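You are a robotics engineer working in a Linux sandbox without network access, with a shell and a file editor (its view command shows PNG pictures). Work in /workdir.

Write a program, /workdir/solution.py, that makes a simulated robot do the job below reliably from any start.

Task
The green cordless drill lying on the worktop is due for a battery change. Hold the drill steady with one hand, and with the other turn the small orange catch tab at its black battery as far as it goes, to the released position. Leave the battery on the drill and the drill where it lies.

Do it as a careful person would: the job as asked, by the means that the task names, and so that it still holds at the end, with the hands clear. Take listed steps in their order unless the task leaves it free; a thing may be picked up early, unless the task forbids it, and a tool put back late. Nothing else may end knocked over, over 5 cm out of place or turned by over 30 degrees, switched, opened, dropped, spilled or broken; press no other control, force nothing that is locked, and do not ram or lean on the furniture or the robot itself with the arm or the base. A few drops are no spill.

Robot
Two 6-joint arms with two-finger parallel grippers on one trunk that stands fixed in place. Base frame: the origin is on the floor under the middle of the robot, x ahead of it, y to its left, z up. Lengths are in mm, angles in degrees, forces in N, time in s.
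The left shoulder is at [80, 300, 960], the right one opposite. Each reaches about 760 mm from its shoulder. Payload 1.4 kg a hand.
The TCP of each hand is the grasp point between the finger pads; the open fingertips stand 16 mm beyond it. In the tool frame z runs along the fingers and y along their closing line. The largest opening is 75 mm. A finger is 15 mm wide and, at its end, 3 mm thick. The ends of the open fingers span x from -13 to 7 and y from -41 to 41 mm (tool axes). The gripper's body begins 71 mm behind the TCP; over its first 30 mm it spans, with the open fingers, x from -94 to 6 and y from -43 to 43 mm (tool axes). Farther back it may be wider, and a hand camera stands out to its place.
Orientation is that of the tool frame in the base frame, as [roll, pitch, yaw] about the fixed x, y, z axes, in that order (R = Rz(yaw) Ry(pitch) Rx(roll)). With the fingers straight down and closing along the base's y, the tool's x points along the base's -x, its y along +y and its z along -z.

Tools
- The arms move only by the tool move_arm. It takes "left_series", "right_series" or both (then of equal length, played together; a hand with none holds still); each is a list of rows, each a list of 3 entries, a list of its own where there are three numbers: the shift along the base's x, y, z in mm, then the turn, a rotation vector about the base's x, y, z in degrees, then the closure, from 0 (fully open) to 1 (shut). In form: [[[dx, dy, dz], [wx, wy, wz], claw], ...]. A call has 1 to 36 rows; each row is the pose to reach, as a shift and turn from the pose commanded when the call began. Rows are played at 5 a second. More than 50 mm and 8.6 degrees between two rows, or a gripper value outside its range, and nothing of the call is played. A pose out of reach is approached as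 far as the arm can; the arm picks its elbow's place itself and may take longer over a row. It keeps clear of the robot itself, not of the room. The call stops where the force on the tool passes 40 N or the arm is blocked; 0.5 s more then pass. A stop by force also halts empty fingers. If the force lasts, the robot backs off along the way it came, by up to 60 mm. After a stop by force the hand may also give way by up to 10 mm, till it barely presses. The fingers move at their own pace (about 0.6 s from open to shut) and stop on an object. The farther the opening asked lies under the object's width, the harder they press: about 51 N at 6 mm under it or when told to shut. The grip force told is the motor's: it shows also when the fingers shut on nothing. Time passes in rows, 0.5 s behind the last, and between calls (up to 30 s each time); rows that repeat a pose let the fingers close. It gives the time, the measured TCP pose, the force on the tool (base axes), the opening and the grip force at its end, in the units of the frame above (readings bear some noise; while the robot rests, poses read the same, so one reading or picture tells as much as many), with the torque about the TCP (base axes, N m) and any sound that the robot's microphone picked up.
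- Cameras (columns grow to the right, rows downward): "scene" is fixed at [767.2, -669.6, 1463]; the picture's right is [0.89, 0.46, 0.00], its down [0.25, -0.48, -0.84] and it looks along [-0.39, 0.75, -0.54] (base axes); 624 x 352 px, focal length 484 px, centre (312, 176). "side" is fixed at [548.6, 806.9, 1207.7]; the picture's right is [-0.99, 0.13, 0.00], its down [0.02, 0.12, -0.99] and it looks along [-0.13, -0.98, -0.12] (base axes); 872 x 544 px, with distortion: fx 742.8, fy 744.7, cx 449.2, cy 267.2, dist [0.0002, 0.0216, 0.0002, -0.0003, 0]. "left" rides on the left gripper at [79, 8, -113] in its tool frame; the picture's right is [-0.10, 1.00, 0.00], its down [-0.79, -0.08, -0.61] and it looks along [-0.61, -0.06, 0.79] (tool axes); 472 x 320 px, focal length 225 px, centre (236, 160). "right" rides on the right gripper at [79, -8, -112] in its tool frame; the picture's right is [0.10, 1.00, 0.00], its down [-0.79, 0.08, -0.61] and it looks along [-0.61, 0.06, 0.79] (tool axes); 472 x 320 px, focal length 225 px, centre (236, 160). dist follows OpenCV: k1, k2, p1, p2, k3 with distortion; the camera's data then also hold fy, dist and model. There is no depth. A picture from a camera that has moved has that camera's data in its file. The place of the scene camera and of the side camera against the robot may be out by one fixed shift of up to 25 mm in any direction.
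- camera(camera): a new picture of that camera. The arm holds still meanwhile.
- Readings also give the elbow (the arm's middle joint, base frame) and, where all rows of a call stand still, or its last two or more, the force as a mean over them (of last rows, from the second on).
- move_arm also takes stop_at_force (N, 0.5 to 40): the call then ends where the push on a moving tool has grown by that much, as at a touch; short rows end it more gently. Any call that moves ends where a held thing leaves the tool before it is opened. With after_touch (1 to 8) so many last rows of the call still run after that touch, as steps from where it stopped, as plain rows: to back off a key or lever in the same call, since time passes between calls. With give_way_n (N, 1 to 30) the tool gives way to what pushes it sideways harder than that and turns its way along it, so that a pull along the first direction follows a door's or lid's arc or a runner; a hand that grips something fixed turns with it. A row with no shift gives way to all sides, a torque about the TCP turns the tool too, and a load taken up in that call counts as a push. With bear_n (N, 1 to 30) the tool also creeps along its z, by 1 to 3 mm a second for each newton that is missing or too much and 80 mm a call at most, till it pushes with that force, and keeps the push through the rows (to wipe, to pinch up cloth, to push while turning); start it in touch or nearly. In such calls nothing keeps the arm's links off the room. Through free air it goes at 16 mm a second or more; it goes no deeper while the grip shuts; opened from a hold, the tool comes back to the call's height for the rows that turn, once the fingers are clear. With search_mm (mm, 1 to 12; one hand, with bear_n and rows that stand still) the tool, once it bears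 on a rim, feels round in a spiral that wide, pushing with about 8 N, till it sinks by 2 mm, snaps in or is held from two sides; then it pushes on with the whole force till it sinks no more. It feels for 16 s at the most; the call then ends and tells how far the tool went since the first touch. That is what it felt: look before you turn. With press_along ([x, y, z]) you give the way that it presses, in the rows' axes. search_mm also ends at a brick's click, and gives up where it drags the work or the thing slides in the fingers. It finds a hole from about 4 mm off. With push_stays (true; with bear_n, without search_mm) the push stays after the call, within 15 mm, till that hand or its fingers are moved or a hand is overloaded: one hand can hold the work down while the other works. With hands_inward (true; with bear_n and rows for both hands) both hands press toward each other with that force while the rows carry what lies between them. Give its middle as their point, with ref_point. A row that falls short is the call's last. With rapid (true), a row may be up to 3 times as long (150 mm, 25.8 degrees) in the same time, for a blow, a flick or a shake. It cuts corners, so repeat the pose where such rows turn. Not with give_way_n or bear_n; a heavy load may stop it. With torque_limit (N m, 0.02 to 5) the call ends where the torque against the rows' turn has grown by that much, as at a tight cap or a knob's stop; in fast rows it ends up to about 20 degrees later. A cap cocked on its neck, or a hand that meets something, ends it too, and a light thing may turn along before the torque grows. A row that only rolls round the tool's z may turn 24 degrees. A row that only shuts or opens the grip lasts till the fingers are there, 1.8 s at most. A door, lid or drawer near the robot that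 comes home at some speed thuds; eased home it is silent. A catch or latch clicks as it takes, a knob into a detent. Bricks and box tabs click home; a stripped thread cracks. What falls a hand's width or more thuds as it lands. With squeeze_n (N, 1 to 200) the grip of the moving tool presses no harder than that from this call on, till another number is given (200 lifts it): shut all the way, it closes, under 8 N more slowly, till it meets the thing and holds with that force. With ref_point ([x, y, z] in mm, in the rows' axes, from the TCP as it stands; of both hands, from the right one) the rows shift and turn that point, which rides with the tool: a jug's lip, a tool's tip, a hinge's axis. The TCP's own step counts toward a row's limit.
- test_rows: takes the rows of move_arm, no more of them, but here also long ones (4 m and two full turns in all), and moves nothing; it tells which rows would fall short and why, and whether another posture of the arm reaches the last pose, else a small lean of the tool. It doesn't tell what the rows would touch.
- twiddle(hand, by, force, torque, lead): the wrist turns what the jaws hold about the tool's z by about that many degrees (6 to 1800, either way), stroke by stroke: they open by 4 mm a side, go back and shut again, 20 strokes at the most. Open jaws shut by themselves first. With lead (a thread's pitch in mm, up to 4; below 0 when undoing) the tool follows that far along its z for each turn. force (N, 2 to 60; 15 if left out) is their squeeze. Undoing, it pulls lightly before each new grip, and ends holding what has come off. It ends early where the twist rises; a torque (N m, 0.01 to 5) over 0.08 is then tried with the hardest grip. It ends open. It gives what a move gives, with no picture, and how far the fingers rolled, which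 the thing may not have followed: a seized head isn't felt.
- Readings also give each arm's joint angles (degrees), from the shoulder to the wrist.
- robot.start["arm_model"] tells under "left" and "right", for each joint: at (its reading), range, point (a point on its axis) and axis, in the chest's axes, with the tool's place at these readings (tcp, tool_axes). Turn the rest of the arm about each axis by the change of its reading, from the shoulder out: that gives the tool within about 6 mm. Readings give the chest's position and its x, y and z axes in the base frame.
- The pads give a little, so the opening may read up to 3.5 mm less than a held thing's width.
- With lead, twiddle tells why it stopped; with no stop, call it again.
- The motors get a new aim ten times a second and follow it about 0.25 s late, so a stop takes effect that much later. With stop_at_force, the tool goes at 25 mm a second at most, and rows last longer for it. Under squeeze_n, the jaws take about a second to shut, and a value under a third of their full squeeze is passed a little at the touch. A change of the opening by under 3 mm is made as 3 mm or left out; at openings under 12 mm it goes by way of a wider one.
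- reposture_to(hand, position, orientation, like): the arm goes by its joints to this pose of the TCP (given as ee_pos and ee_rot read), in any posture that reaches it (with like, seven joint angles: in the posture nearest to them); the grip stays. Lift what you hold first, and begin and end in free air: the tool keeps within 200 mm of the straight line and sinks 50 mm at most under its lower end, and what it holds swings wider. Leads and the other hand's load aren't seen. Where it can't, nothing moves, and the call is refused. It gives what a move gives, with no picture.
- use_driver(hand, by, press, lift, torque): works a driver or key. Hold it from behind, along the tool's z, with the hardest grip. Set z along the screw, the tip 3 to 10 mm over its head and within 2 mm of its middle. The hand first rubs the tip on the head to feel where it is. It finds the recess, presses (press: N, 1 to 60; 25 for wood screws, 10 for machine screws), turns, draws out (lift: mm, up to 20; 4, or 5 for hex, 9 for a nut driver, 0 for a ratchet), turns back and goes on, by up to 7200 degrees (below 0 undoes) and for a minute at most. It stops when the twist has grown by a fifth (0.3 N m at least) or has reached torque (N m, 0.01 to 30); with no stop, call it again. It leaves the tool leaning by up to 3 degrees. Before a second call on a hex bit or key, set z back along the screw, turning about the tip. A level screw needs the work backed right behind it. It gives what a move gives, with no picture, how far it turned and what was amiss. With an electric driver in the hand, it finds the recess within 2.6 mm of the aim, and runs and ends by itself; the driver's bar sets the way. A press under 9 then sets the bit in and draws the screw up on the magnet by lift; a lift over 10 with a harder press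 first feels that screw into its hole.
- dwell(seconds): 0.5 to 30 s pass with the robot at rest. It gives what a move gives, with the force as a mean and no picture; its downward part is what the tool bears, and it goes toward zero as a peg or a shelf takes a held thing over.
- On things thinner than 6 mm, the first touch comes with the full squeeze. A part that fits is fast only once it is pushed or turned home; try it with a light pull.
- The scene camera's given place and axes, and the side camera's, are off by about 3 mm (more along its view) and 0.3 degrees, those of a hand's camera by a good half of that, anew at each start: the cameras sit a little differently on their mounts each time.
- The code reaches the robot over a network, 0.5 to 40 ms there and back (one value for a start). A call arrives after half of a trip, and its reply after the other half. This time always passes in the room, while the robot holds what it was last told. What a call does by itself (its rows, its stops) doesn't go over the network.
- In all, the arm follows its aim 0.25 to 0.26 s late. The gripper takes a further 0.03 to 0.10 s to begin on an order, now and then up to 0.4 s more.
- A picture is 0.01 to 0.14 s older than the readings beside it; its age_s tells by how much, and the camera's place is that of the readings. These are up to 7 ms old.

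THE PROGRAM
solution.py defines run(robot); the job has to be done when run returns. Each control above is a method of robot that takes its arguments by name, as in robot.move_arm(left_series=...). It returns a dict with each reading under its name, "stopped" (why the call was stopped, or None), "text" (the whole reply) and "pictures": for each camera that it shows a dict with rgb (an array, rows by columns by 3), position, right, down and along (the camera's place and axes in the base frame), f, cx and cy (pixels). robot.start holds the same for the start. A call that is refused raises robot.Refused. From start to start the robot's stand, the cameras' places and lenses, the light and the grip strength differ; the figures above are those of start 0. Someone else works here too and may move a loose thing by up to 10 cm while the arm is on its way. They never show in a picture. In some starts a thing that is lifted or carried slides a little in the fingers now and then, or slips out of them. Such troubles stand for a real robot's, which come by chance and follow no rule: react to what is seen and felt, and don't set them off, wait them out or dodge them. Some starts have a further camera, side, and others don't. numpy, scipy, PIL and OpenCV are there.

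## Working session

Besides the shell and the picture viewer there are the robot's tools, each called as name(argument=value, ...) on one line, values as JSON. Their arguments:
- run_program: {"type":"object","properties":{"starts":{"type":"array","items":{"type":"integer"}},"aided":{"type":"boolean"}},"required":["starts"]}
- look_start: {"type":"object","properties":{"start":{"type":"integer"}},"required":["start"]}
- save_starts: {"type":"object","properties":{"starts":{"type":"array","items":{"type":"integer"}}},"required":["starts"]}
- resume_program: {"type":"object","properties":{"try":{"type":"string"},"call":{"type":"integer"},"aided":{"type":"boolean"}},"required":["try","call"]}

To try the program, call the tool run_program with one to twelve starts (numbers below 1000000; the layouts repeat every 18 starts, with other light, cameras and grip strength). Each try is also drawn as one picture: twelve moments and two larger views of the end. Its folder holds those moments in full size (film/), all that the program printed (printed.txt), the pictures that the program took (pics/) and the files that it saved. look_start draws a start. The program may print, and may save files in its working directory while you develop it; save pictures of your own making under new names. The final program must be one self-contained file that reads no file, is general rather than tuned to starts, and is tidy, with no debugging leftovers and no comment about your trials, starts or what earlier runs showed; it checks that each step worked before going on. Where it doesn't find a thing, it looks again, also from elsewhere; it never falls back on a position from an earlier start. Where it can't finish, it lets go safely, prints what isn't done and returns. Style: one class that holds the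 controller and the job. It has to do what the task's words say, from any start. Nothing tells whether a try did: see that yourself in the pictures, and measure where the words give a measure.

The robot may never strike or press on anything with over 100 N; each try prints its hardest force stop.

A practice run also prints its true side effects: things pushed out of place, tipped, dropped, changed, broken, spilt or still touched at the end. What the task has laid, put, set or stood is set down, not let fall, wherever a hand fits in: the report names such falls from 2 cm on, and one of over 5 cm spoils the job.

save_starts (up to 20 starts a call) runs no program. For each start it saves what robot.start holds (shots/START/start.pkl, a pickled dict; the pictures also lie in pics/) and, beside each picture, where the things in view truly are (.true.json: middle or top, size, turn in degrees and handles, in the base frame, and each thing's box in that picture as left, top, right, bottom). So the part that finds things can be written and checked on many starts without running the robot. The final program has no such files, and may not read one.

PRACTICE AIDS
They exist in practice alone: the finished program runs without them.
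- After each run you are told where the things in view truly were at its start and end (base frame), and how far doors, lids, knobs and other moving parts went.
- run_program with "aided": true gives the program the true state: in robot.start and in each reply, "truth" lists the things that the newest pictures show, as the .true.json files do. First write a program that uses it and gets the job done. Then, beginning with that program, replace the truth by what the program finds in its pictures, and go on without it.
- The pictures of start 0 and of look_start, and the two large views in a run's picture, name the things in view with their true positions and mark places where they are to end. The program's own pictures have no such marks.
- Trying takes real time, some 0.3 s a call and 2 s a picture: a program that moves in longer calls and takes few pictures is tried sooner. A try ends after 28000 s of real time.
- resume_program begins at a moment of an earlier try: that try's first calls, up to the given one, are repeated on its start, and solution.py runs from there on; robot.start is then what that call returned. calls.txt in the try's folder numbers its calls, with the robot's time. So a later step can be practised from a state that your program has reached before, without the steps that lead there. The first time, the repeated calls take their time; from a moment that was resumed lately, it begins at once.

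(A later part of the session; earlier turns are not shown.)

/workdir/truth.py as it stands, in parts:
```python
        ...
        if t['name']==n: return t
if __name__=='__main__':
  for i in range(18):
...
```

View /workdir/m.png

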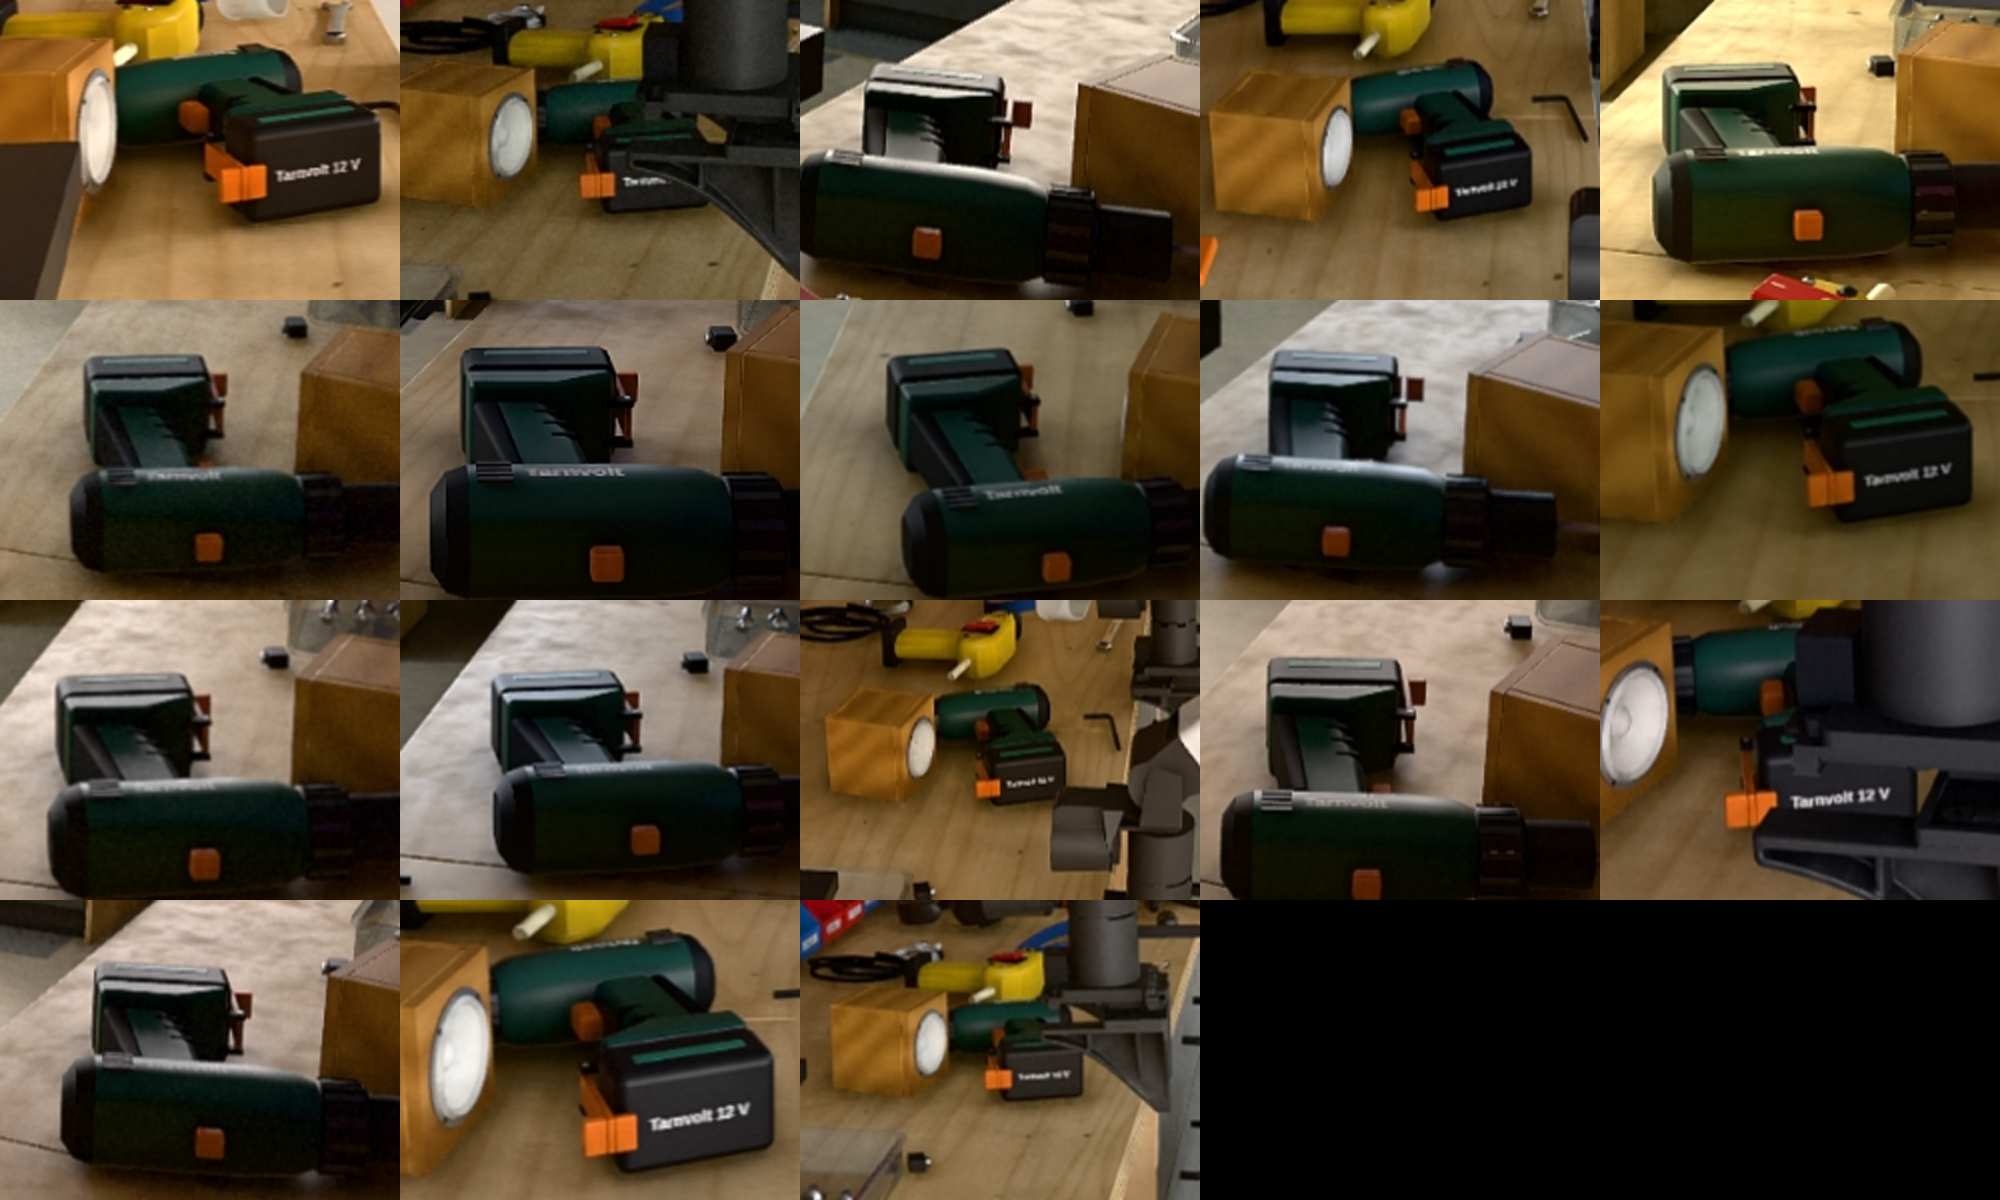

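```bash
cd /workdir; cat > kin.py <<'E'
import numpy as np
from scipy.spatial.transform import Rotation as Rot
def rv(v): return Rot.from_rotvec(np.asarray(v,float)).as_matrix()
def rpy(a): return Rot.from_euler('xyz',a,degrees=True).as_matrix()
def Rz(a): return rv([0,0,np.radians(a)])
def Ry(a): return rv([0,np.radians(a),0])
def Rx(a): return rv([np.radians(a),0,0])
DOWN=np.diag([-1.,1,-1])
def ori(az,tilt,roll):
    "fingers point to azimuth az, tilt from straight down, roll about the tool z"
    return Rz(az)@Ry(-tilt)@DOWN@Rz(roll)
class Arm:
    def __init__(s,start,hand):
        m=start['arm_model'][hand]; k=[0,1,3,4,5,6]
        c=np.array(start['chest position'])
        s.q0=np.array(m['at'])[k]; s.rng=np.array(m['range'])[k]
        s.pt=np.array(m['point'])[k]+c; s.ax=np.array(m['axis'])[k]; s.ax/=np.linalg.norm(s.ax,axis=1)[:,None]
        s.p0=np.array(m['tcp'])+c; s.R0=Rot.from_matrix(np.array(m['tool_axes']).T).as_matrix()
    def fk(s,q,full=False):
        R=np.eye(3);t=np.zeros(3);P=[];A=[]
        for i in range(6):
            P.append(R@s.pt[i]+t);A.append(R@s.ax[i])
            a=s.ax[i];th=np.radians(q[i]-s.q0[i]);K=np.array([[0,-a[2],a[1]],[a[2],0,-a[0]],[-a[1],a[0],0]])
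            r=np.eye(3)+np.sin(th)*K+(1-np.cos(th))*K@K
            t=t+R@(s.pt[i]-r@s.pt[i]);R=R@r
        p=R@s.p0+t;R=R@s.R0
        return (p,R,np.array(P),np.array(A)) if full else (p,R)
    def ik(s,p,R,q=None,it=60):
        q=(s.q0 if q is None else np.array(q)).copy()
        for _ in range(it):
            pp,RR,P,A=s.fk(q,True)
            e=np.r_[p-pp,200*Rot.from_matrix(R@RR.T).as_rotvec()]
            if np.linalg.norm(e)<.05: break
            J=np.vstack([np.cross(A,pp-P).T,200*A.T])
            d=np.degrees(np.linalg.solve(J.T@J+25*np.eye(6),J.T@e)); d*=min(1,20/np.abs(d).max())
            q=np.clip(q+d,s.rng[:,0],s.rng[:,1])
        return q,np.linalg.norm(e)
E
python3 -c "
import pickle
from kin import *
np.set_printoptions(precision=0,suppress=True,linewidth=200)
s=pickle.load(open('shots/0/start.pkl','rb'))
L=Arm(s,'left');Rr=Arm(s,'right')
print(L.pt,L.p0)
for name,A,p in [('L tab',L,[555,25,952]),('L end',L,[603,3,952]),('R handle',Rr,[527,-95,948]),('R tab',Rr,[555,25,952])]:
  print(name)
  for roll in (-90,-45,0,45,90):
    print(' roll',roll)
    for az in range(-90,61,15) if A is L else range(-30,91,15):
        out=''
        for tilt in range(0,91,10):
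            q,e=A.ik(np.array(p,float),ori(az,tilt,roll),it=30); out+=' %4d'%q[2] if e<1 else '    .'
        print('  %4d'%az,out)
" | head -150
```

```text
[[  60.  300.  919.]
 [  80.  300.  960.]
 [ 116.  300. 1222.]
 [ 350.  299. 1126.]
 [ 390.  299. 1052.]
 [ 350.  299. 1016.]] [307. 298. 885.]
L tab
 roll -90
   -90     .    .    .    .    .    .    .   35   57   69
   -75     .    .    .    .    .   48   64   76   84   88
   -60     .    .    .   20   55   72   85   94  100  102
   -45     .    .    .   49   71   86   98  106  111  113
   -30     .    .   21   60   80   94  105  113  118  120
   -15     .    .   37   65   83   97  108  116  121  122
     0     .    .   40   65   81   95  105  113  119  120
    15     .    .    .    .    .    .    .  105  112  114
    30     .    .    .    .    .    .    .    .    .  103
    45     .    .    .    .    .    .    .    .    .    .
    60     .    .    .    .    .    .    .    .    .    .
 roll -45
   -90     .    .    .    .    .    .    .   41   61   75
   -75     .    .    .    .    .   44   62   76   86   92
   -60     .    .    .    .   44   66   81   92  101  105
   -45     .    .    .   21   59   78   92  103  110  114
   -30     .    .    .   39   67   84   98  108  116  120
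   -15     .    .    .   45   69   86   99  110  117  121
     0     .    .    .   43   67   83   96  106  114  118
    15     .    .    .   35   59   75   87   98  106  110
    30     .    .    .    .   41   57   69   80   91   99
    45     .    .    .    .    .    .    .    .    .    .
    60     .    .    .    .    .    .    .    .    .    .
 roll 0
   -90     .    .    .    .    .    .   44   60   75   87
   -75     .    .    .    .   30   56   72   85   95  101
   -60     .    .    .    .   50   71   86   97  106  111
   -45     .    .    .   13   58   78   93  104  112  118
   -30     .    .    .   23   61   81   95  107  115  120
   -15     .    .    .   13   59   79   93  105  113  118
     0     .    .    .    .   52   72   87   98  107  112
    15     .    .    .    .   35   59   74   87   96  102
    30     .    .    .    .    .   26   50   65   78   89
    45     .    .    .    .    .    .    .    .    .    .
    60     .    .    .    .    .    .    .    .    .    .
 roll 45
   -90     .    .    .    .   37   54   66   77   88   98
   -75     .    .    .   33   57   73   85   96  105  109
   -60     .    .    .   43   66   82   95  106  113  117
   -45     .    .    .   45   69   86   99  110  117  121
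   -30     .    .    .   40   67   85   98  109  116  120
   -15     .    .    .   25   61   79   93  104  111  115
     0     .    .    .    .   47   68   83   94  102  106
    15     .    .    .    .    .   48   65   79   88   94
    30     .    .    .    .    .    .   20   49   66   77
    45     .    .    .    .    .    .    .    .    .    .
    60     .    .    .    .    .    .    .    .    .    .
 roll 90
   -90     .    .    .    .    .    .    .    .    .  102
   -75     .    .    .    .    .    .    .  104  110  113
   -60     .    .    .   64   81   94  105  113  118  120
   -45     .    .   38   65   83   97  108  116  121  122
   -30     .    .   25   61   80   95  106  114  119  120
   -15     .    .    .   51   72   87   99  107  112  114
     0     .    .    .   28   58   74   87   96  102  104
    15     .    .    .    .   25   52   67   79   87   90
    30     .    .    .    .    .    .    .   45   62   72
    45     .    .    .    .    .    .    .    .    .    .
    60     .    .    .    .    .    .    .    .    .    .
L end
 roll -90
   -90     .    .    .    .    .    .    .    .    .   35
   -75     .    .    .    .    .    .   18   49   62   66
   -60     .    .    .    .    .   44   63   75   82   84
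   -45     .    .    .    .   41   65   79   89   95   97
   -30     .    .    .    .   56   75   88   97  103  104
   -15     .    .    .   27   61   79   91  100  105  107
     0     .    .    .   27   59   76   89   98  103  105
    15     .    .    .    .    .    .    .   89   96   98
    30     .    .    .    .    .    .    .    .   81   86
    45     .    .    .    .    .    .    .    .    .    .
    60     .    .    .    .    .    .    .    .    .    .
 roll -45
   -90     .    .    .    .    .    .    .    .    .   46
   -75     .    .    .    .    .    .    .   50   64   71
   -60     .    .    .    .    .   29   58   73   82   87
   -45     .    .    .    .    .   53   73   85   94   98
   -30     .    .    .    .   32   63   80   92  100  104
   -15     .    .    .    .   39   65   82   94  102  106
     0     .    .    .    .   34   62   78   90   98  102
    15     .    .    .    .    .   49   67   80   90   94
    30     .    .    .    .    .    .   40   59   73   81
    45     .    .    .    .    .    .    .    .    .    .
    60     .    .    .    .    .    .    .    .    .    .
 roll 0
   -90     .    .    .    .    .    .    .    .   49   64
   -75     .    .    .    .    .    .   43   63   75   82
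   -60     .    .    .    .    .   41   64   79   89   94
   -45     .    .    .    .    .   54   74   87   96  102
   -30     .    .    .    .    .   58   77   90   99  105
   -15     .    .    .    .    .   55   75   88   97  103
     0     .    .    .    .    .   44   66   81   91   96
    15     .    .    .    .    .    .   49   67   78   85
    30     .    .    .    .    .    .    .   30   56   68
    45     .    .    .    .    .    .    .    .    .    .
    60     .    .    .    .    .    .    .    .    .    .
 roll 45
   -90     .    .    .    .    .    .   29   52   68   79
   -75     .    .    .    .    .   45   64   78   87   92
   -60     .    .    .    .   31   60   77   89   97  101
   -45     .    .    .    .   38   65   82   93  101  106
   -30     .    .    .    .   34   64   81   93  101  105
   -15     .    .    .    .    .   56   74   87   95  100
     0     .    .    .    .    .   36   61   75   85   90
    15     .    .    .    .    .    .   31   55   68   74
    30     .    .    .    .    .    .    .    .   33   52
    45     .    .    .    .    .    .    .    .    .    .
    60     .    .    .    .    .    .    .    .    .    .
 roll 90
   -90     .    .    .    .    .    .    .    .    .   84
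   -75     .    .    .    .    .    .    .   87   94   96
   -60     .    .    .    .   58   75   88   97  102  104
   -45     .    .    .   29   61   79   91  100  105  107
   -30     .    .    .    .   57   76   89   98  103  105
   -15     .    .    .    .   45   67   81   91   97   98
     0     .    .    .    .    .   49   66   78   85   87
    15     .    .    .    .    .    .   35   55   66   70
    30     .    .    .    .    .    .    .    .   18   43
    45     .    .    .    .    .    .    .    .    .    .
    60     .    .    .    .    .    .    .    .    .    .
R handle
 roll -90
   -30     .    .    .   32   51   63   74   83   93   98
   -15     .    .   33   57   72   85   95  103  110  112
     0     .    .   51   71   86   98  109  117  122  123
    15     .   31   62   80   95  108  118  125  130  132
    30     .   43   68   86  100  112  122  130  135  136
    45     .   50   71   88  101  113  123  130  135  136
    60     .    .    .    .    .    .  118  126  131  132
    75     .    .    .    .    .    .    .    .  122  125
    90     .    .    .    .    .    .    .    .    .  114
 roll -45
   -30     .    .    .   22   48   63   74   85   95  102
   -15     .    .    .   49   67   81   93  103  111  115
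     0     .    .   33   61   79   93  105  114  121  125
    15     .    .   44   69   86  100  112  122  129  132
    30     .    .   50   73   90  104  115  125  132  136
    45     .    .   54   74   90  103  115  124  131  135
    60     .    .   54   72   86   99  109  119  126  130
    75     .    .   51   66   78   89   98  108  116  121
    90     .    .   45   56   65   72   78   85   93  110
 roll 0Exception ignored on flushing sys.stdout:
BrokenPipeError: [Errno 32] Broken pipe
```

```bash
cd /workdir; cat > views.py <<'E'
import pickle
from kin import *
np.set_printoptions(precision=0,suppress=True,linewidth=200)
s=pickle.load(open('shots/2/start.pkl','rb'))
for hand,sg in (('left',1),('right',-1)):
  A=Arm(s,hand); C=np.array([79,8*sg,-113.])
  al=np.array([-.61,-.06*sg,.79])
  tgt=np.array([490,30,950.])
  res=[]
  rng=np.random.default_rng(0)
  for k in range(60000):
    q=A.rng[:,0]+rng.random(6)*(A.rng[:,1]-A.rng[:,0]); q[0]=rng.uniform(0,80); q[1]=rng.uniform(0,80); q[2]=rng.uniform(25,130)
    p,R=A.fk(q); c=p+R@C; d=tgt-c; n=np.linalg.norm(d); d/=n; dt=R.T@d
    if n>260 or p[2]<1030 or c[2]<1030: continue
    if np.degrees(np.arccos(dt@np.array([-.4,0,.92])))>22: continue
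    z=R[:,2]; az=np.degrees(np.arctan2(z[1],z[0])); tilt=np.degrees(np.arccos(-z[2])); r=ori(az,tilt,0).T@R; roll=np.degrees(np.arctan2(r[1,0],r[0,0]))
    res.append((np.degrees(np.arcsin(-d[2])),np.degrees(np.arctan2(d[1],d[0])),n,*p,az,tilt,roll,*q))
  res.sort(reverse=True)
  print(hand); print(np.array(res)[:30])
E
python3 views.py
```

```text
left
[[  83.   44.  225.  530.   63. 1060.  -26.   31. -120.   22.   27.   63.   59.   88.  116.]
 [  79.  -54.  254.  443.   64. 1063.  -99.   38.  162.   14.   30.   62.   84.   52.  115.]
 [  78.  -29.  225.  496.   47. 1041.  -86.   34. -149.   16.   49.   32.   86.   59.   83.]
 [  76.  -43.  253.  489.   12. 1078.    5.   41.  122.   48.   38.   47.   68.  121.  -78.]
 [  76.   17.  219.  475.   40. 1031.  -73.   24. -153.   21.   34.   57.   74.   71.  104.]
 [  68.  -61.  212.  532.   74. 1038.  -58.   58. -142.   11.   22.   95.   17.   51.  111.]
 [  66.  -42.  241.  452.   59. 1042.  -99.   45. -155.   13.   41.   53.   83.   45.   70.]
 [  64.  -73.  255.  479.   82. 1054.   18.   27.  125.   40.   40.   41.   85.  112.  -71.]
 [  63.   12.  246.  440.   42. 1050.   36.   65.  170.   56.   41.   64.   79.  155.  -76.]
 [  62. -154.  214.  610.  117. 1267.    0.  136.  -38.   21.   29.   92.  -79.  105.   22.]
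 [  61.   46.  258.  496.    1. 1092.  -10.   32.  -79.   34.   40.   30.   80.  102.   99.]
 [  61.  -58.  217.  508.   80. 1030.  -74.   54. -137.    8.   30.   79.   41.   43.   85.]
 [  60.   19.  212.  481.   69. 1061.    5.   32.  -61.   30.   24.   61.   68.  107.   92.]
 [  59.   20.  243.  435.  -27. 1036.    7.   60.  159.   59.   25.   91.   29.  142. -110.]
 [  59.  -87.  220.  459.   32. 1062.  -59.   44.   80.   33.    9.   90.   40.   71. -100.]
 [  59.  -91.  189.  457.   18. 1036.  -64.   45.   80.   33.   10.   95.   34.   68. -104.]
 [  57.  102.  171.  524. -106. 1223.  -85.  126.  -14.   28.   52.   57.  -72.   47.   57.]
 [  56.  -46.  236.  421.   28. 1050.  -23.   30.   83.   46.   20.   72.   60.  101.  -63.]
 [  55.  -12.  244.  407.   -5. 1041.    5.   43.  112.   58.   27.   71.   58.  127.  -58.]
 [  54.    1.  211.  474.   72. 1047.  -20.   39.  -81.   25.   11.   88.   41.   93.   85.]
 [  54.  -82.  242.  443.   69. 1056.  -61.   24.   60.   32.   22.   63.   73.   79.  -87.]
 [  54. -130.  230.  547.   50. 1031.  -48.   25.   89.   29.   45.   35.   76.   82. -106.]
 [  53.  -44.  236.  446.   48. 1043.  -98.   57. -127.   13.   40.   58.   72.   33.   48.]
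 [  52.  -36.  199.  441.   -2. 1032.  -24.   39.   69.   47.   21.   77.   45.  105.  -50.]
 [  52.   13.  228.  472.   21. 1065.  -15.   32.  -48.   33.   31.   50.   68.  100.   63.]
 [  51.  -63.  244.  494.  119. 1032.  -64.   66. -152.    3.   16.  111.    5.   37.  116.]
 [  51.    9.  255.  430.   29. 1055.  -37.   43. -106.   29.    3.  101.   33.   85.  101.]
 [  51. -166.  218.  682.   76. 1243.   12.  119.   -7.   29.   47.   53.  -47.  125.  -17.]
 [  50.  -34.  256.  444.   34. 1089.  -79.   43.  -69.   21.   38.   38.   78.   55.   19.]
 [  50.   15.  258.  427.  -24. 1050.   17.   74.  145.   62.   33.   85.   28.  160.  -92.]]
right
[[  85.  -40.  222.  504.   59. 1037.  -10.   45. -159.   53.   53.   34.   69.  129. -104.]
 [  73.   -5.  240.  467.   54. 1051.  -14.   50. -153.   57.   48.   42.   69.  137.  -91.]
 [  72.   41.  223.  475.  -41. 1031.   73.   24.  153.   21.   34.   57.   74.   71.  104.]
 [  70.  153.  233.  579.    1. 1306.  -20.  139.   -4.   42.   59.   35.  -72.  125.  -59.]
 [  68.  -19.  243.  496.   -2. 1092.   10.   32.   79.   34.   40.   30.   80.  102.   99.]
 [  67.   64.  239.  496.  -47. 1041.   86.   34.  149.   16.   49.   32.   86.   59.   83.]
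 [  63.   62.  240.  455.  -23. 1033.   96.   51.  171.   16.   34.   70.   64.   40.   97.]
 [  62.  100.  233.  532.   -9. 1038.   93.   63.  166.   14.   51.   48.   59.   29.  101.]
 [  61.    8.  239.  435.   27. 1036.   -7.   60. -159.   59.   25.   91.   29.  142. -110.]
 [  59.  105.  254.  480.   -0. 1078.   65.   33.  -78.   35.   32.   48.   72.   74. -104.]
 [  59.  105.  236.  507.   -5. 1042.   43.   40. -113.   36.   20.   82.   38.   86. -118.]
 [  58.   10.  251.  403.   85. 1058.    9.   44. -111.   63.   36.   55.   59.  124.  -66.]
 [  57. -102.  220.  503.  206. 1259.   70.  125.  -17.   44.   46.   56.  -50.   69.   -1.]
 [  54. -138.  193.  624.  139. 1230.   51.  121.   20.   33.   62.   29.  -33.   74.   30.]
 [  52. -151.  164.  628.  111. 1203.   45.  120.   15.   32.   51.   54.  -47.   79.   22.]
 [  52.   11.  227.  472.  -22. 1065.   15.   32.   48.   33.   31.   50.   68.  100.   63.]
 [  51.    6.  255.  427.   24. 1050.  -17.   74. -145.   62.   33.   85.   28.  160.  -92.]
 [  50.   13.  256.  431.  -29. 1055.   37.   43.  106.   29.    3.  101.   33.   85.  101.]
 [  50.   33.  259.  407.    5. 1041.   -5.   43. -112.   58.   27.   71.   58.  127.  -58.]
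 [  50.   91.  248.  534.  -49. 1035.   83.   72.  162.   10.   38.   81.   20.   24.  115.]
 [  50.   70.  249.  508.  -80. 1030.   74.   54.  137.    8.   30.   79.   41.   43.   85.]
 [  49.   -3.  240.  450.   19. 1060.   28.   36.   71.   36.   23.   67.   54.   95.   77.]
 [  47.   88.  257.  459.  -32. 1062.   59.   44.  -80.   33.    9.   90.   40.   71. -100.]
 [  47.  123.  232.  544.   -2. 1030.  103.   85. -168.   14.   70.   28.   73.    5.  111.]
 [  46.   79.  244.  500.  -25. 1055.   96.   84.  145.   13.   42.   79.    8.    9.  106.]
 [  46.   91.  226.  457.  -18. 1036.   64.   45.  -80.   33.   10.   95.   34.   68. -104.]
 [  45.   45.  203.  493.   10. 1054.   61.   44.   47.   27.   39.   44.   58.   67.   21.]
 [  45.   61.  175.  529.   11. 1037.   69.   48.   55.   23.   53.   26.   63.   58.   21.]
 [  45.  -29.  223.  418.   11. 1032.  -30.   83.  147.   62.   43.   76.   77.  173. -107.]
 [  44.  -60.  244.  341.  256. 1219.  102.  110.  -29.   52.   35.   72.  -46.   44.   -7.]]/workdir/views.py:15: RuntimeWarning: invalid value encountered in arccos
  if np.degrees(np.arccos(dt@np.array([-.4,0,.92])))>22: continue
```

```bash
cd /workdir; cat > dev.py <<'E'
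import numpy as np, pickle, os
from kin import *
np.set_printoptions(precision=1,suppress=True,linewidth=200)
class Dev:
    def __init__(s,robot):
        s.r=robot; s.last=robot.start; s.log=[]
        s.arm={h:Arm(robot.start,h) for h in('left','right')}
        s.cmd={h:s.pose(h) for h in s.arm}; s.claw={'left':0.,'right':0.}
    def pose(s,h): return np.array(s.last[h+'_ee_pos'],float),rpy(s.last[h+'_ee_rot'])
    def q(s,h): return np.array(s.last[h+'_joint angles'])[[0,1,3,4,5,6]]
    def note(s,tag,rep):
        s.last={**s.last,**rep}; s.log.append((tag,rep))
    def play(s,paths,**kw):
        n=max(len(p) for p in paths.values())
        for a in range(0,n,36):
            args={}
            for h,path in paths.items():
                path=(list(path)+[path[-1]]*(n-len(path)))[a:a+36]; p0,R0=s.cmd[h]
                args[h+'_series']=[[[float(x) for x in w[0]-p0],[float(x) for x in np.degrees(Rot.from_matrix(w[1]@R0.T).as_rotvec())],float(w[2] if len(w)>2 else s.claw[h])] for w in path]
                s.cmd[h]=path[-1][:2]; s.claw[h]=args[h+'_series'][-1][2]
            rep=s.r.move_arm(**args,**kw); s.note('move',rep)
            for h in paths:
                p,R=s.pose(h); print(h,'cmd',s.cmd[h][0],'err',p-s.cmd[h][0],np.degrees(Rot.from_matrix(R@s.cmd[h][1].T).as_rotvec()),'F',rep[h+'_wrist_force'],rep[h+'_ft_torque'],'w',rep[h+'_grip_width'],rep[h+'_grip_force'],rep['stopped'],list(rep.get('pictures',{})))
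            if rep['stopped']: return rep
        return rep
    def line(s,h,p,R,step=35,turn=7,frm=None):
        p0,R0=frm or s.cmd[h]; p=np.array(p,float); w=Rot.from_matrix(R@R0.T).as_rotvec()
        n=int(max(1,np.ceil(np.linalg.norm(p-p0)/step),np.ceil(np.degrees(np.linalg.norm(w))/turn)))
        return [(p0+(p-p0)*k/n,rv(w*k/n)@R0) for k in range(1,n+1)]
    def jline(s,h,q):
        A=s.arm[h]; q0,_=A.ik(*s.cmd[h],s.q(h)); q=np.array(q,float)
        for n in range(1,100):
            P=[s.cmd[h]]+[A.fk(q0+(q-q0)*k/n) for k in range(1,n+1)]
            if all(np.linalg.norm(a[0]-b[0])<40 and np.degrees(Rot.from_matrix(a[1]@b[1].T).magnitude())<8 for a,b in zip(P,P[1:])): return P[1:]
    def cam(s,c):
        rep=s.r.camera(camera=c); s.note('cam',rep); return rep['pictures'][c]
    def save(s,name='log.pkl'):
        pickle.dump((s.r.start,s.log),open(name,'wb'))
E
cat > solution.py <<'E'
import sys,os
sys.path.insert(0,'/workdir')
from dev import *
def run(robot):
    print(os.getcwd())
    d=Dev(robot)
    d.play({h:d.line(h,[290,d.cmd[h][0][1],1080],ori(0,20,0)) for h in d.arm})
    print(d.last['text'])
    for h,Q in (('left',[[30,24,61,68,107,92],[22,27,63,59,88,116],[21,34,57,74,71,104],[11,22,95,17,51,111],[8,30,79,41,43,85],[33,31,50,68,100,63],[33,9,90,40,71,-100],[48,38,47,68,121,-78],[56,41,64,79,155,-76]]),
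                ('right',[[34,40,30,80,102,99],[21,34,57,74,71,104],[16,49,32,86,59,83],[35,32,48,72,74,-104],[57,48,42,69,137,-91],[53,53,34,69,129,-104]])):
        for q in Q:
            p,R=d.arm[h].fk(q)
            path=d.jline(h,q)
            print('min z',min(w[0][2] for w in path))
            if min(w[0][2] for w in path)<1025:
                q0=d.q(h); q0[1]-=15; d.play({h:d.jline(h,q0)}); q1=np.array(q,float); q1[1]-=15; d.play({h:d.jline(h,q1)}); path=d.jline(h,q)
            d.play({h:path+[path[-1]]*2})
            d.cam(h)
        q0=d.q(h); q0[1]-=15; d.play({h:d.jline(h,q0)})
        d.play({h:d.jline(h,[0,0,110,40,90,0])})
    d.save()
E
```

```text
(no output)
```

run_program(starts=[2], aided=true)

```text
start 2: the program ran to its end; ended at 52 s after 35 calls; force stops 0; side effects: none; picture: runs/002_start2/film.png
truly, at the start (base frame, mm): cordless drill middle [507.0, -59.0, 948.0], turned 177.0 degrees; cordless drill battery catch middle [498.0, 56.0, 948.0], turned to 0.0 degrees (shut 0.0, open 60.0); spanner middle [395.0, -462.0, 924.0], turned -96.0 degrees; audio jack middle [528.0, 248.0, 926.0], turned -70.0 degrees; safety goggles middle [510.0, -541.0, 957.0], turned -90.0 degrees; boring bit middle [562.0, 376.0, 931.0], turned -90.0 degrees; clear bit tray middle [590.0, 362.0, 940.0], turned -90.0 degrees; boring bit middle [590.0, 376.0, 933.0], turned -90.0 degrees; drill battery middle [456.0, 34.0, 948.0], turned -156.0 degrees; boring bit middle [618.0, 376.0, 934.0], turned -90.0 degrees; glue gun power switch middle [558.0, -309.0, 982.0], turned to -7.0 degrees (shut -7.0, open 7.0); hex key middle [385.0, -128.0, 922.0], turned -80.0 degrees; glue gun middle [598.0, -341.0, 948.0],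 turned 34.0 degrees; cross screwdriver middle [405.0, -811.0, 935.0], turned -82.0 degrees; glue gun trigger middle [592.0, -355.0, 948.0], slid to -0.0 (shut 0.0, open 8.0); moisture meter middle [509.0, -722.0, 933.0], turned 8.0 degrees
truly, at the end (base frame, mm): cordless drill middle [507.0, -59.0, 948.0], turned 177.0 degrees; cordless drill battery catch middle [498.0, 56.0, 948.0], turned to 0.0 degrees (shut 0.0, open 60.0); audio jack middle [528.0, 248.0, 926.0], turned -70.0 degrees; glue gun power switch middle [558.0, -309.0, 982.0], turned to -7.0 degrees (shut -7.0, open 7.0); boring bit middle [562.0, 376.0, 931.0], turned -90.0 degrees; hex key middle [385.0, -128.0, 922.0], turned -80.0 degrees; glue gun middle [598.0, -341.0, 948.0], turned 34.0 degrees; spanner middle [395.0, -462.0, 924.0], turned -96.0 degrees; glue gun trigger middle [592.0, -355.0, 948.0], slid to -0.0 (shut 0.0, open 8.0); clear bit tray middle [590.0, 362.0, 940.0], turned -90.0 degrees; boring bit middle [590.0, 376.0, 933.0], turned -90.0 degrees; cordless drill direction slider middle [535.0, -144.0, 948.0], slid to 0.0 (shut 0.0, open 14.0); boring bit middle [618.0, 376.0, 934.0], turned -90.0 degrees; safety goggles middle [510.0, -541.0, 957.0], turned -90.0 degrees; cordless drill trigger middle [519.0, -67.0, 948.0], slid to -0.0 (shut 0.0, open 8.0); drill battery middle [456.0, 34.0, 948.0], turned -156.0 degrees
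truly, parts that move: cordless drill battery catch turns from 0 (shut) to 60 (open) degrees: 0 at the start, 0 to 0 on the way, 0 at the end; glue gun power switch turns from -7 (shut) to 7 (open) degrees: -7 at the start, -7 to -7 on the way, -7 at the end; glue gun trigger slides from 0 (shut) to 8 (open) mm: -0 at the start, -0 to -0 on the way, -0 at the end; cordless drill trigger slides from 0 (shut) to 8 (open) mm: -0 at the start, -0 to -0 on the way, -0 at the end; cordless drill chuck turns from 0 (shut) to 360 (open) degrees: -0 at the start, -0 to -0 on the way, -0 at the end; cordless drill direction slider slides from 0 (shut) to 14 (open) mm: 0 at the start, 0 to 0 on the way, 0 at the end; moisture meter power switch turns from -7 (shut) to 7 (open) degrees: -7 at the start, -7 to -7 on the way, -7 at the end; drill press chuck guard turns from 0 (shut) to 85 (open) degrees: 0 at the start, 0 to 0 on the way, 0 at the end
0 None []
min z 1027.462905092075
left cmd [ 474.5   39.5 1027.5] err [-0.5 -0.3  3.3] [ 0.1 -0.4  0.3] F [-7.0, 1.0, -3.1] [0.0, -0.05, 0.04] w 74.9 0.0 None []
min z 1026.068465849369
left cmd [ 527.8   69.8 1035.1] err [ 1.8 -0.7 -6. ] [ 0.8  0.6 -0.1] F [5.4, -0.5, 0.7] [0.05, 0.0, 0.07] w 74.9 0.1 None []
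min z 1029.0911358997055
left cmd [ 511.9   83.4 1029.2] err [-0.9  0.   0.3] [ 0.1 -0.3  0.2] F [-4.8, -0.5, -0.9] [0.06, -0.01, 0.03] w 74.9 0.0 None []
min z 1027.261133605328
left cmd [ 471.9   20.8 1064. ] err [1.5 0.  1.7] [-0.6 -0.1  0.3] F [-5.4, 3.5, -3.8] [-0.04, -0.05, 0.03] w 74.9 0.0 None []
min z 1048.4577543972707
left cmd [ 455.    27.7 1061.6] err [ 1.5  1.6 -4.9] [0.3 0.7 0.7] F [3.2, -1.6, 2.4] [0.01, 0.02, 0.04] w 74.9 0.1 None []
min z 1057.773280460784
left cmd [ 486.7    9.2 1071.9] err [-0.8  0.2  2.4] [-0.4  0.2 -0.4] F [-3.9, 6.8, -2.8] [-0.07, 0.03, -0.03] w 74.9 0.0 None []
min z 1047.7585046641866
left cmd [ 438.9   39.8 1049.2] err [0.1 0.8 3.4] [-1.1  0.1  0. ] F [-0.4, 1.3, 0.2] [-0.04, 0.05, 0.02] w 74.9 0.1 None []
left cmd [ 417.7   71.8 1154.9] err [-0.7  1.4 -3.4] [-0.2  0.1  0. ] F [1.8, -0.4, -0.1] [-0.04, 0.01, -0.05] w 74.9 0.0 None []
left cmd [412.9 299.8 966.5] err [ 1.4  0.5 -0.3] [ 0.6  0.6 -0.4] F [0.2, -1.5, -0.5] [0.07, -0.02, -0.02] w 74.9 0.0 None []
min z 1083.0779859962465
right cmd [ 493.5    1.9 1093.1] err [-2.5 -0.9  3.3] [0.1 0.3 0.4] F [-3.4, -3.0, -1.7] [0.01, 0.04, 0.01] w 74.9 0.1 None []
min z 1027.4398769514396
right cmd [ 474.5  -39.8 1027.4] err [ 1.3  0.8 -4. ] [-0.6  0.1  0.2] F [3.9, 1.6, 2.2] [-0.04, -0.02, -0.01] w 74.9 0.0 None []
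min z 1032.9732752502744
right cmd [ 497.4  -46.6 1040.5] err [-0.8  0.9  2.4] [-0.4 -0.5 -0.4] F [4.1, 0.9, 3.2] [-0.09, 0.07, -0.02] w 74.9 0.1 None []
min z 1029.9741144894667
right cmd [ 479.6   -0.6 1073.7] err [ 0.7 -0.9 -6.6] [-0.3  1.1 -0.2] F [1.6, 0.5, -0.3] [0.02, 0.08, -0.04] w 74.9 0.2 None []
min z 1042.2106675130851
right cmd [ 469.1   51.4 1052.1] err [ 0.5 -0.3  1.5] [0.7 0.  0.2] F [5.6, 8.5, 3.3] [0.05, 0.11, -0.06] w 74.9 0.0 None []
min z 1034.9127909262213
right cmd [ 503.5   59.3 1034.9] err [-1.2 -2.   5. ] [ 0.3 -0.7 -0.3] F [-2.0, -0.4, 0.7] [-0.06, 0.01, 0.0] w 74.9 0.0 None []
right cmd [ 479.    26.4 1174.8] err [ 2.2  1.9 -7.1] [-0.4  0.6 -0.1] F [0.1, 0.4, -1.0] [0.05, 0.02, 0.0] w 74.9 0.0 None []
right cmd [ 412.8 -300.1  966.5] err [1.  1.8 0.1] [-0.5  0.3  0.3] F [6.4, 1.1, 2.4] [-0.06, 0.12, -0.03] w 74.9 0.1 None []
```

```bash
cd /workdir; ls runs runs/002_start2 runs/002_start2/*/; head -50 runs/002_start2/printed.txt; cat runs/002_start2/calls.txt | cut -c1-200 | head
```

```text
runs:
002_start2

runs/002_start2:
calls.txt
film
film.png
log.pkl
pics
printed.txt
solution.py

runs/002_start2/film/:
00_0s.png
01_6s.png
02_6s.png
03_11s.png
04_19s.png
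05_24s.png
06_24s.png
07_32s.png
08_42s.png
09_48s.png
10_48s.png
11_52s.png

runs/002_start2/pics/:
000_left.json
000_left.png
000_right.json
000_right.png
000_scene.json
000_scene.png
000_side.json
000_side.png
003_left.json
003_left.png
006_left.json
006_left.png
008_left.json
008_left.png
010_left.json
010_left.png
013_left.json
013_left.png
015_left.json
015_left.png
018_left.json
018_left.png
020_left.json
020_left.png
022_left.json
022_left.png
028_right.json
028_right.png
030_right.json
030_right.png
032_right.json
032_right.png
035_right.json
035_right.png
037_right.json
037_right.png
039_right.json
039_right.png
/workdir/runs/002_start2
left cmd [ 290.   299.8 1080. ] err [ 1.6 -0.5  0. ] [ 0.1  0.3 -0.1] F [2.0, 2.0, 3.6] [-0.03, 0.09, -0.09] w 74.9 0.0 None []
right cmd [ 290.  -459.1 1080. ] err [-3.  -0.8 -2.9] [-0.   1.2  0.4] F [0.2, 2.6, -3.1] [-0.1, 0.05, 0.01] w 74.9 0.1 None []
t: 1.2
left_ee_pos: [291.6, 299.3, 1080.0]
left_ee_rot: [179.9, 19.7, 179.9]
left_wrist_force: [2.0, 2.0, 3.6]
left_ft_torque: [-0.03, 0.09, -0.09]
left_grip_width: 74.9
left_grip_force: 0.0
left_joint angles: [0.2, -12.8, 0.0, 92.3, 80.7, 90.2, 0.2]
left_elbow: [22.0, 299.9, 1217.1]
right_ee_pos: [287.0, -459.9, 1077.1]
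right_ee_rot: [-180.0, 18.8, -179.6]
right_wrist_force: [0.2, 2.6, -3.1]
right_ft_torque: [-0.1, 0.05, 0.01]
right_grip_width: 74.9
right_grip_force: 0.1
right_joint angles: [-36.7, -1.0, 0.0, 82.4, 83.4, 78.7, -35.6]
right_elbow: [72.0, -309.0, 1223.9]
left joints allow a turn about the tool's z of: [130.0, -130.0]
right joints allow a turn about the tool's z of: [160.0, -80.0]
chest position: [0.1, -0.1, 960.0]
chest axes: [[1.0, 0.0, 0.0], [0.0, 1.0, 0.0], [0.0, 0.0, 1.0]]
min z 1063.9311343469326
left cmd [ 478.3   65.9 1063.9] err [-3.7  4.3  3.2] [-0.3  0.3 -0.4] F [-4.2, 2.7, -3.1] [0.02, 0.07, -0.08] w 74.9 0.1 None []
min z 1060.0459319772503
left cmd [ 529.3   61.3 1060.5] err [-2.5 -0.1  5.3] [ 0.3 -0.7 -0.3] F [-1.3, 0.1, 0.7] [0.06, 0.0, -0.01] w 74.9 0.0 None []
min z 1027.462905092075
left cmd [ 474.5   39.5 1027.5] err [-0.5 -0.3  3.3] [ 0.1 -0.4  0.3] F [-7.0, 1.0, -3.1] [0.0, -0.05, 0.04] w 74.9 0.0 None []
min z 1026.068465849369
left cmd [ 527.8   69.8 1035.1] err [ 1.8 -0.7 -6. ] [ 0.8  0.6 -0.1] F [5.4, -0.5, 0.7] [0.05, 0.0, 0.07] w 74.9 0.1 None []
min z 1029.0911358997055
left cmd [ 511.9   83.4 1029.2] err [-0.9  0.   0.3] [ 0.1 -0.3  0.2] F [-4.8, -0.5, -0.9] [0.06, -0.01, 0.03] w 74.9 0.0 None []
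min z 1027.261133605328
left cmd [ 471.9   20.8 1064. ] err [1.5 0.  1.7] [-0.6 -0.1  0.3] F [-5.4, 3.5, -3.8] [-0.04, -0.05, 0.03] w 74.9 0.0 None []
min z 1048.4577543972707
left cmd [ 455.    27.7 1061.6] err [ 1.5  1.6 -4.9] [0.3 0.7 0.7] F [3.2, -1.6, 2.4] [0.01, 0.02, 0.04] w 74.9 0.1 None []
min z 1057.773280460784
left cmd [ 486.7    9.2 1071.9] err [-0.8  0.2  2.4] [-0.4  0.2 -0.4] F [-3.9, 6.8, -2.8] [-0.07, 0.03, -0.03] w 74.9 0.0 None []
min z 1047.7585046641866
left cmd [ 438.9   39.8 1049.2] err [0.1 0.8 3.4] [-1.1  0.1  0. ] F [-0.4, 1.3, 0.2] [-0.04, 0.05, 0.02] w 74.9 0.1 None []
left cmd [ 417.7   71.8 1154.9] err [-0.7  1.4 -3.4] [-0.2  0.1  0. ] F [1.8, -0.4, -0.1] [-0.04, 0.01, -0.05] w 74.9 0.0 None []
left cmd [412.9 299.8 966.5] err [ 1.4  0.5 -0.3] [ 0.6  0.6 -0.4] F [0.2, -1.5, -0.5] [0.07, -0.02, -0.02] w 74.9 0.0 None []
min z 1083.0779859962465
right cmd [ 493.5    1.9 1093.1] err [-2.5 -0.9  3.3] [0.1 0.3 0.4] F [-3.4, -3.0, -1.7] [0.01, 0.04, 0.01] w 74.9 0.1 None []
min z 1027.4398769514396
right cmd [ 474.5  -39.8 1027.4] err [ 1.3  0.8 -4. ] [-0.6  0.1  0.2] F [3.9, 1.6, 2.2] [-0.04, -0.02, -0.01] w 74.9 0.0 None []
min z 1032.9732752502744
right cmd [ 497.4  -46.6 1040.5] err [-0.8  0.9  2.4] [-0.4 -0.5 -0.4] F [4.1, 0.9, 3.2] [-0.09, 0.07, -0.02] w 74.9 0.1 None []
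1 1.2 s move_arm
2 3.9 s move_arm
3 3.9 s camera
4 5.8 s move_arm
5 5.8 s camera
6 7.5 s move_arm
7 7.5 s camera
8 9.4 s move_arm
9 9.4 s camera
10 10.9 s move_arm
```

View /workdir/runs/002_start2/film.png

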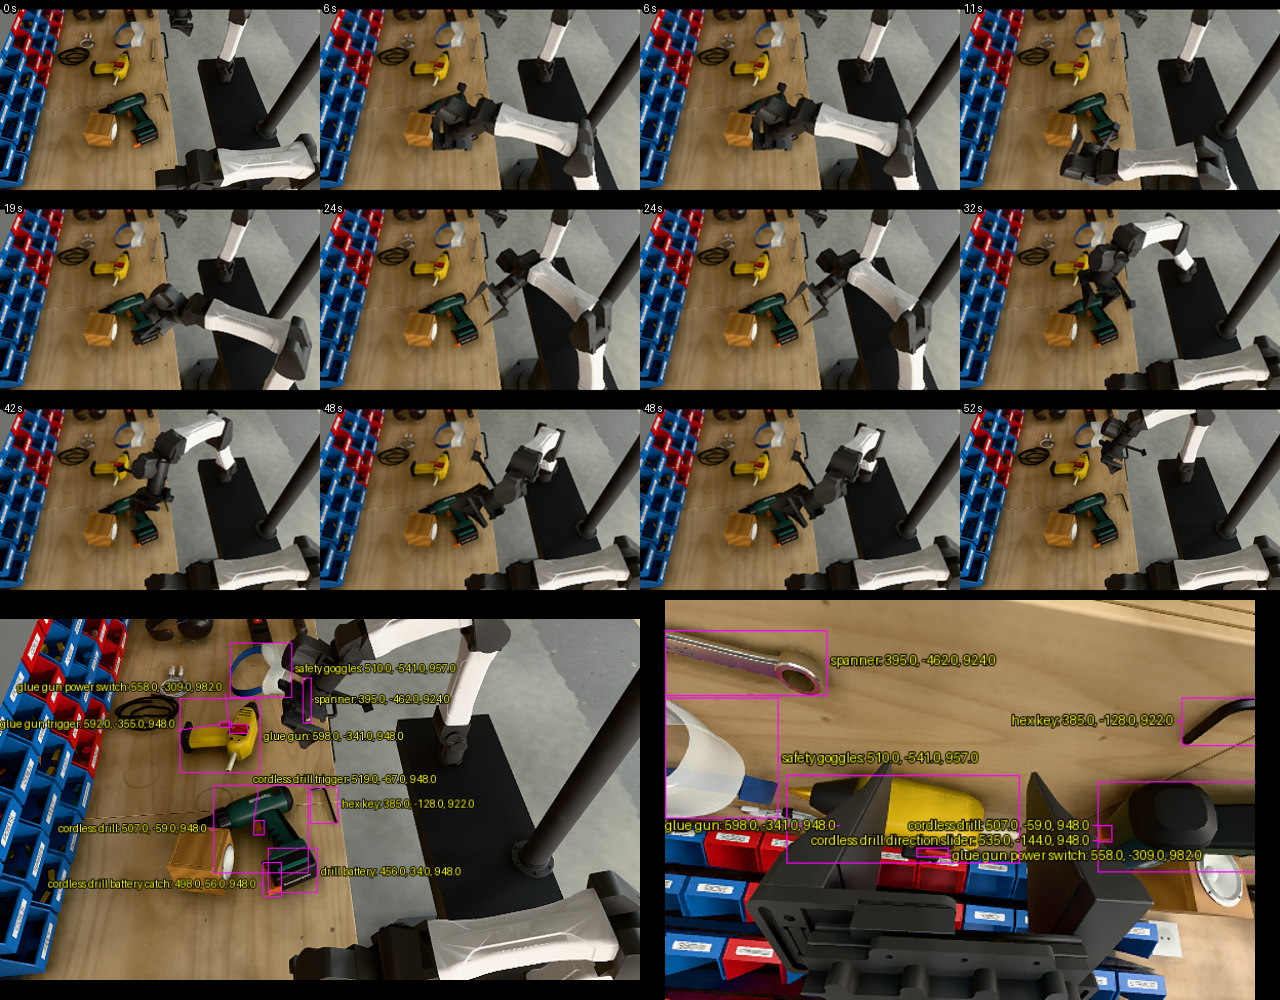

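```bash
cd /workdir; cat > mont.py <<'E'
import sys,cv2,numpy as np,glob,os
def mont(ims,cols,out,names=None,scale=1):
    h=max(i.shape[0] for i in ims);w=max(i.shape[1] for i in ims)
    rows=(len(ims)+cols-1)//cols; W=np.zeros((rows*h,cols*w,3),np.uint8)
    for k,i in enumerate(ims):
        i=np.ascontiguousarray(i).copy()
        if names: cv2.putText(i,str(names[k]),(4,14),0,.5,(0,255,255),1)
        W[k//cols*h:k//cols*h+i.shape[0],k%cols*w:k%cols*w+i.shape[1]]=i
    if scale!=1: W=cv2.resize(W,None,fx=scale,fy=scale,interpolation=cv2.INTER_CUBIC)
    cv2.imwrite(out,W)
if __name__=='__main__':
    fs=sys.argv[3:]; mont([cv2.imread(f) for f in fs],int(sys.argv[1]),'m.png',[os.path.basename(f) for f in fs],float(sys.argv[2]))
E
python3 mont.py 4 1 $(ls runs/002_start2/pics/*.png | grep -v 000_)
```

```text
(no output)
```

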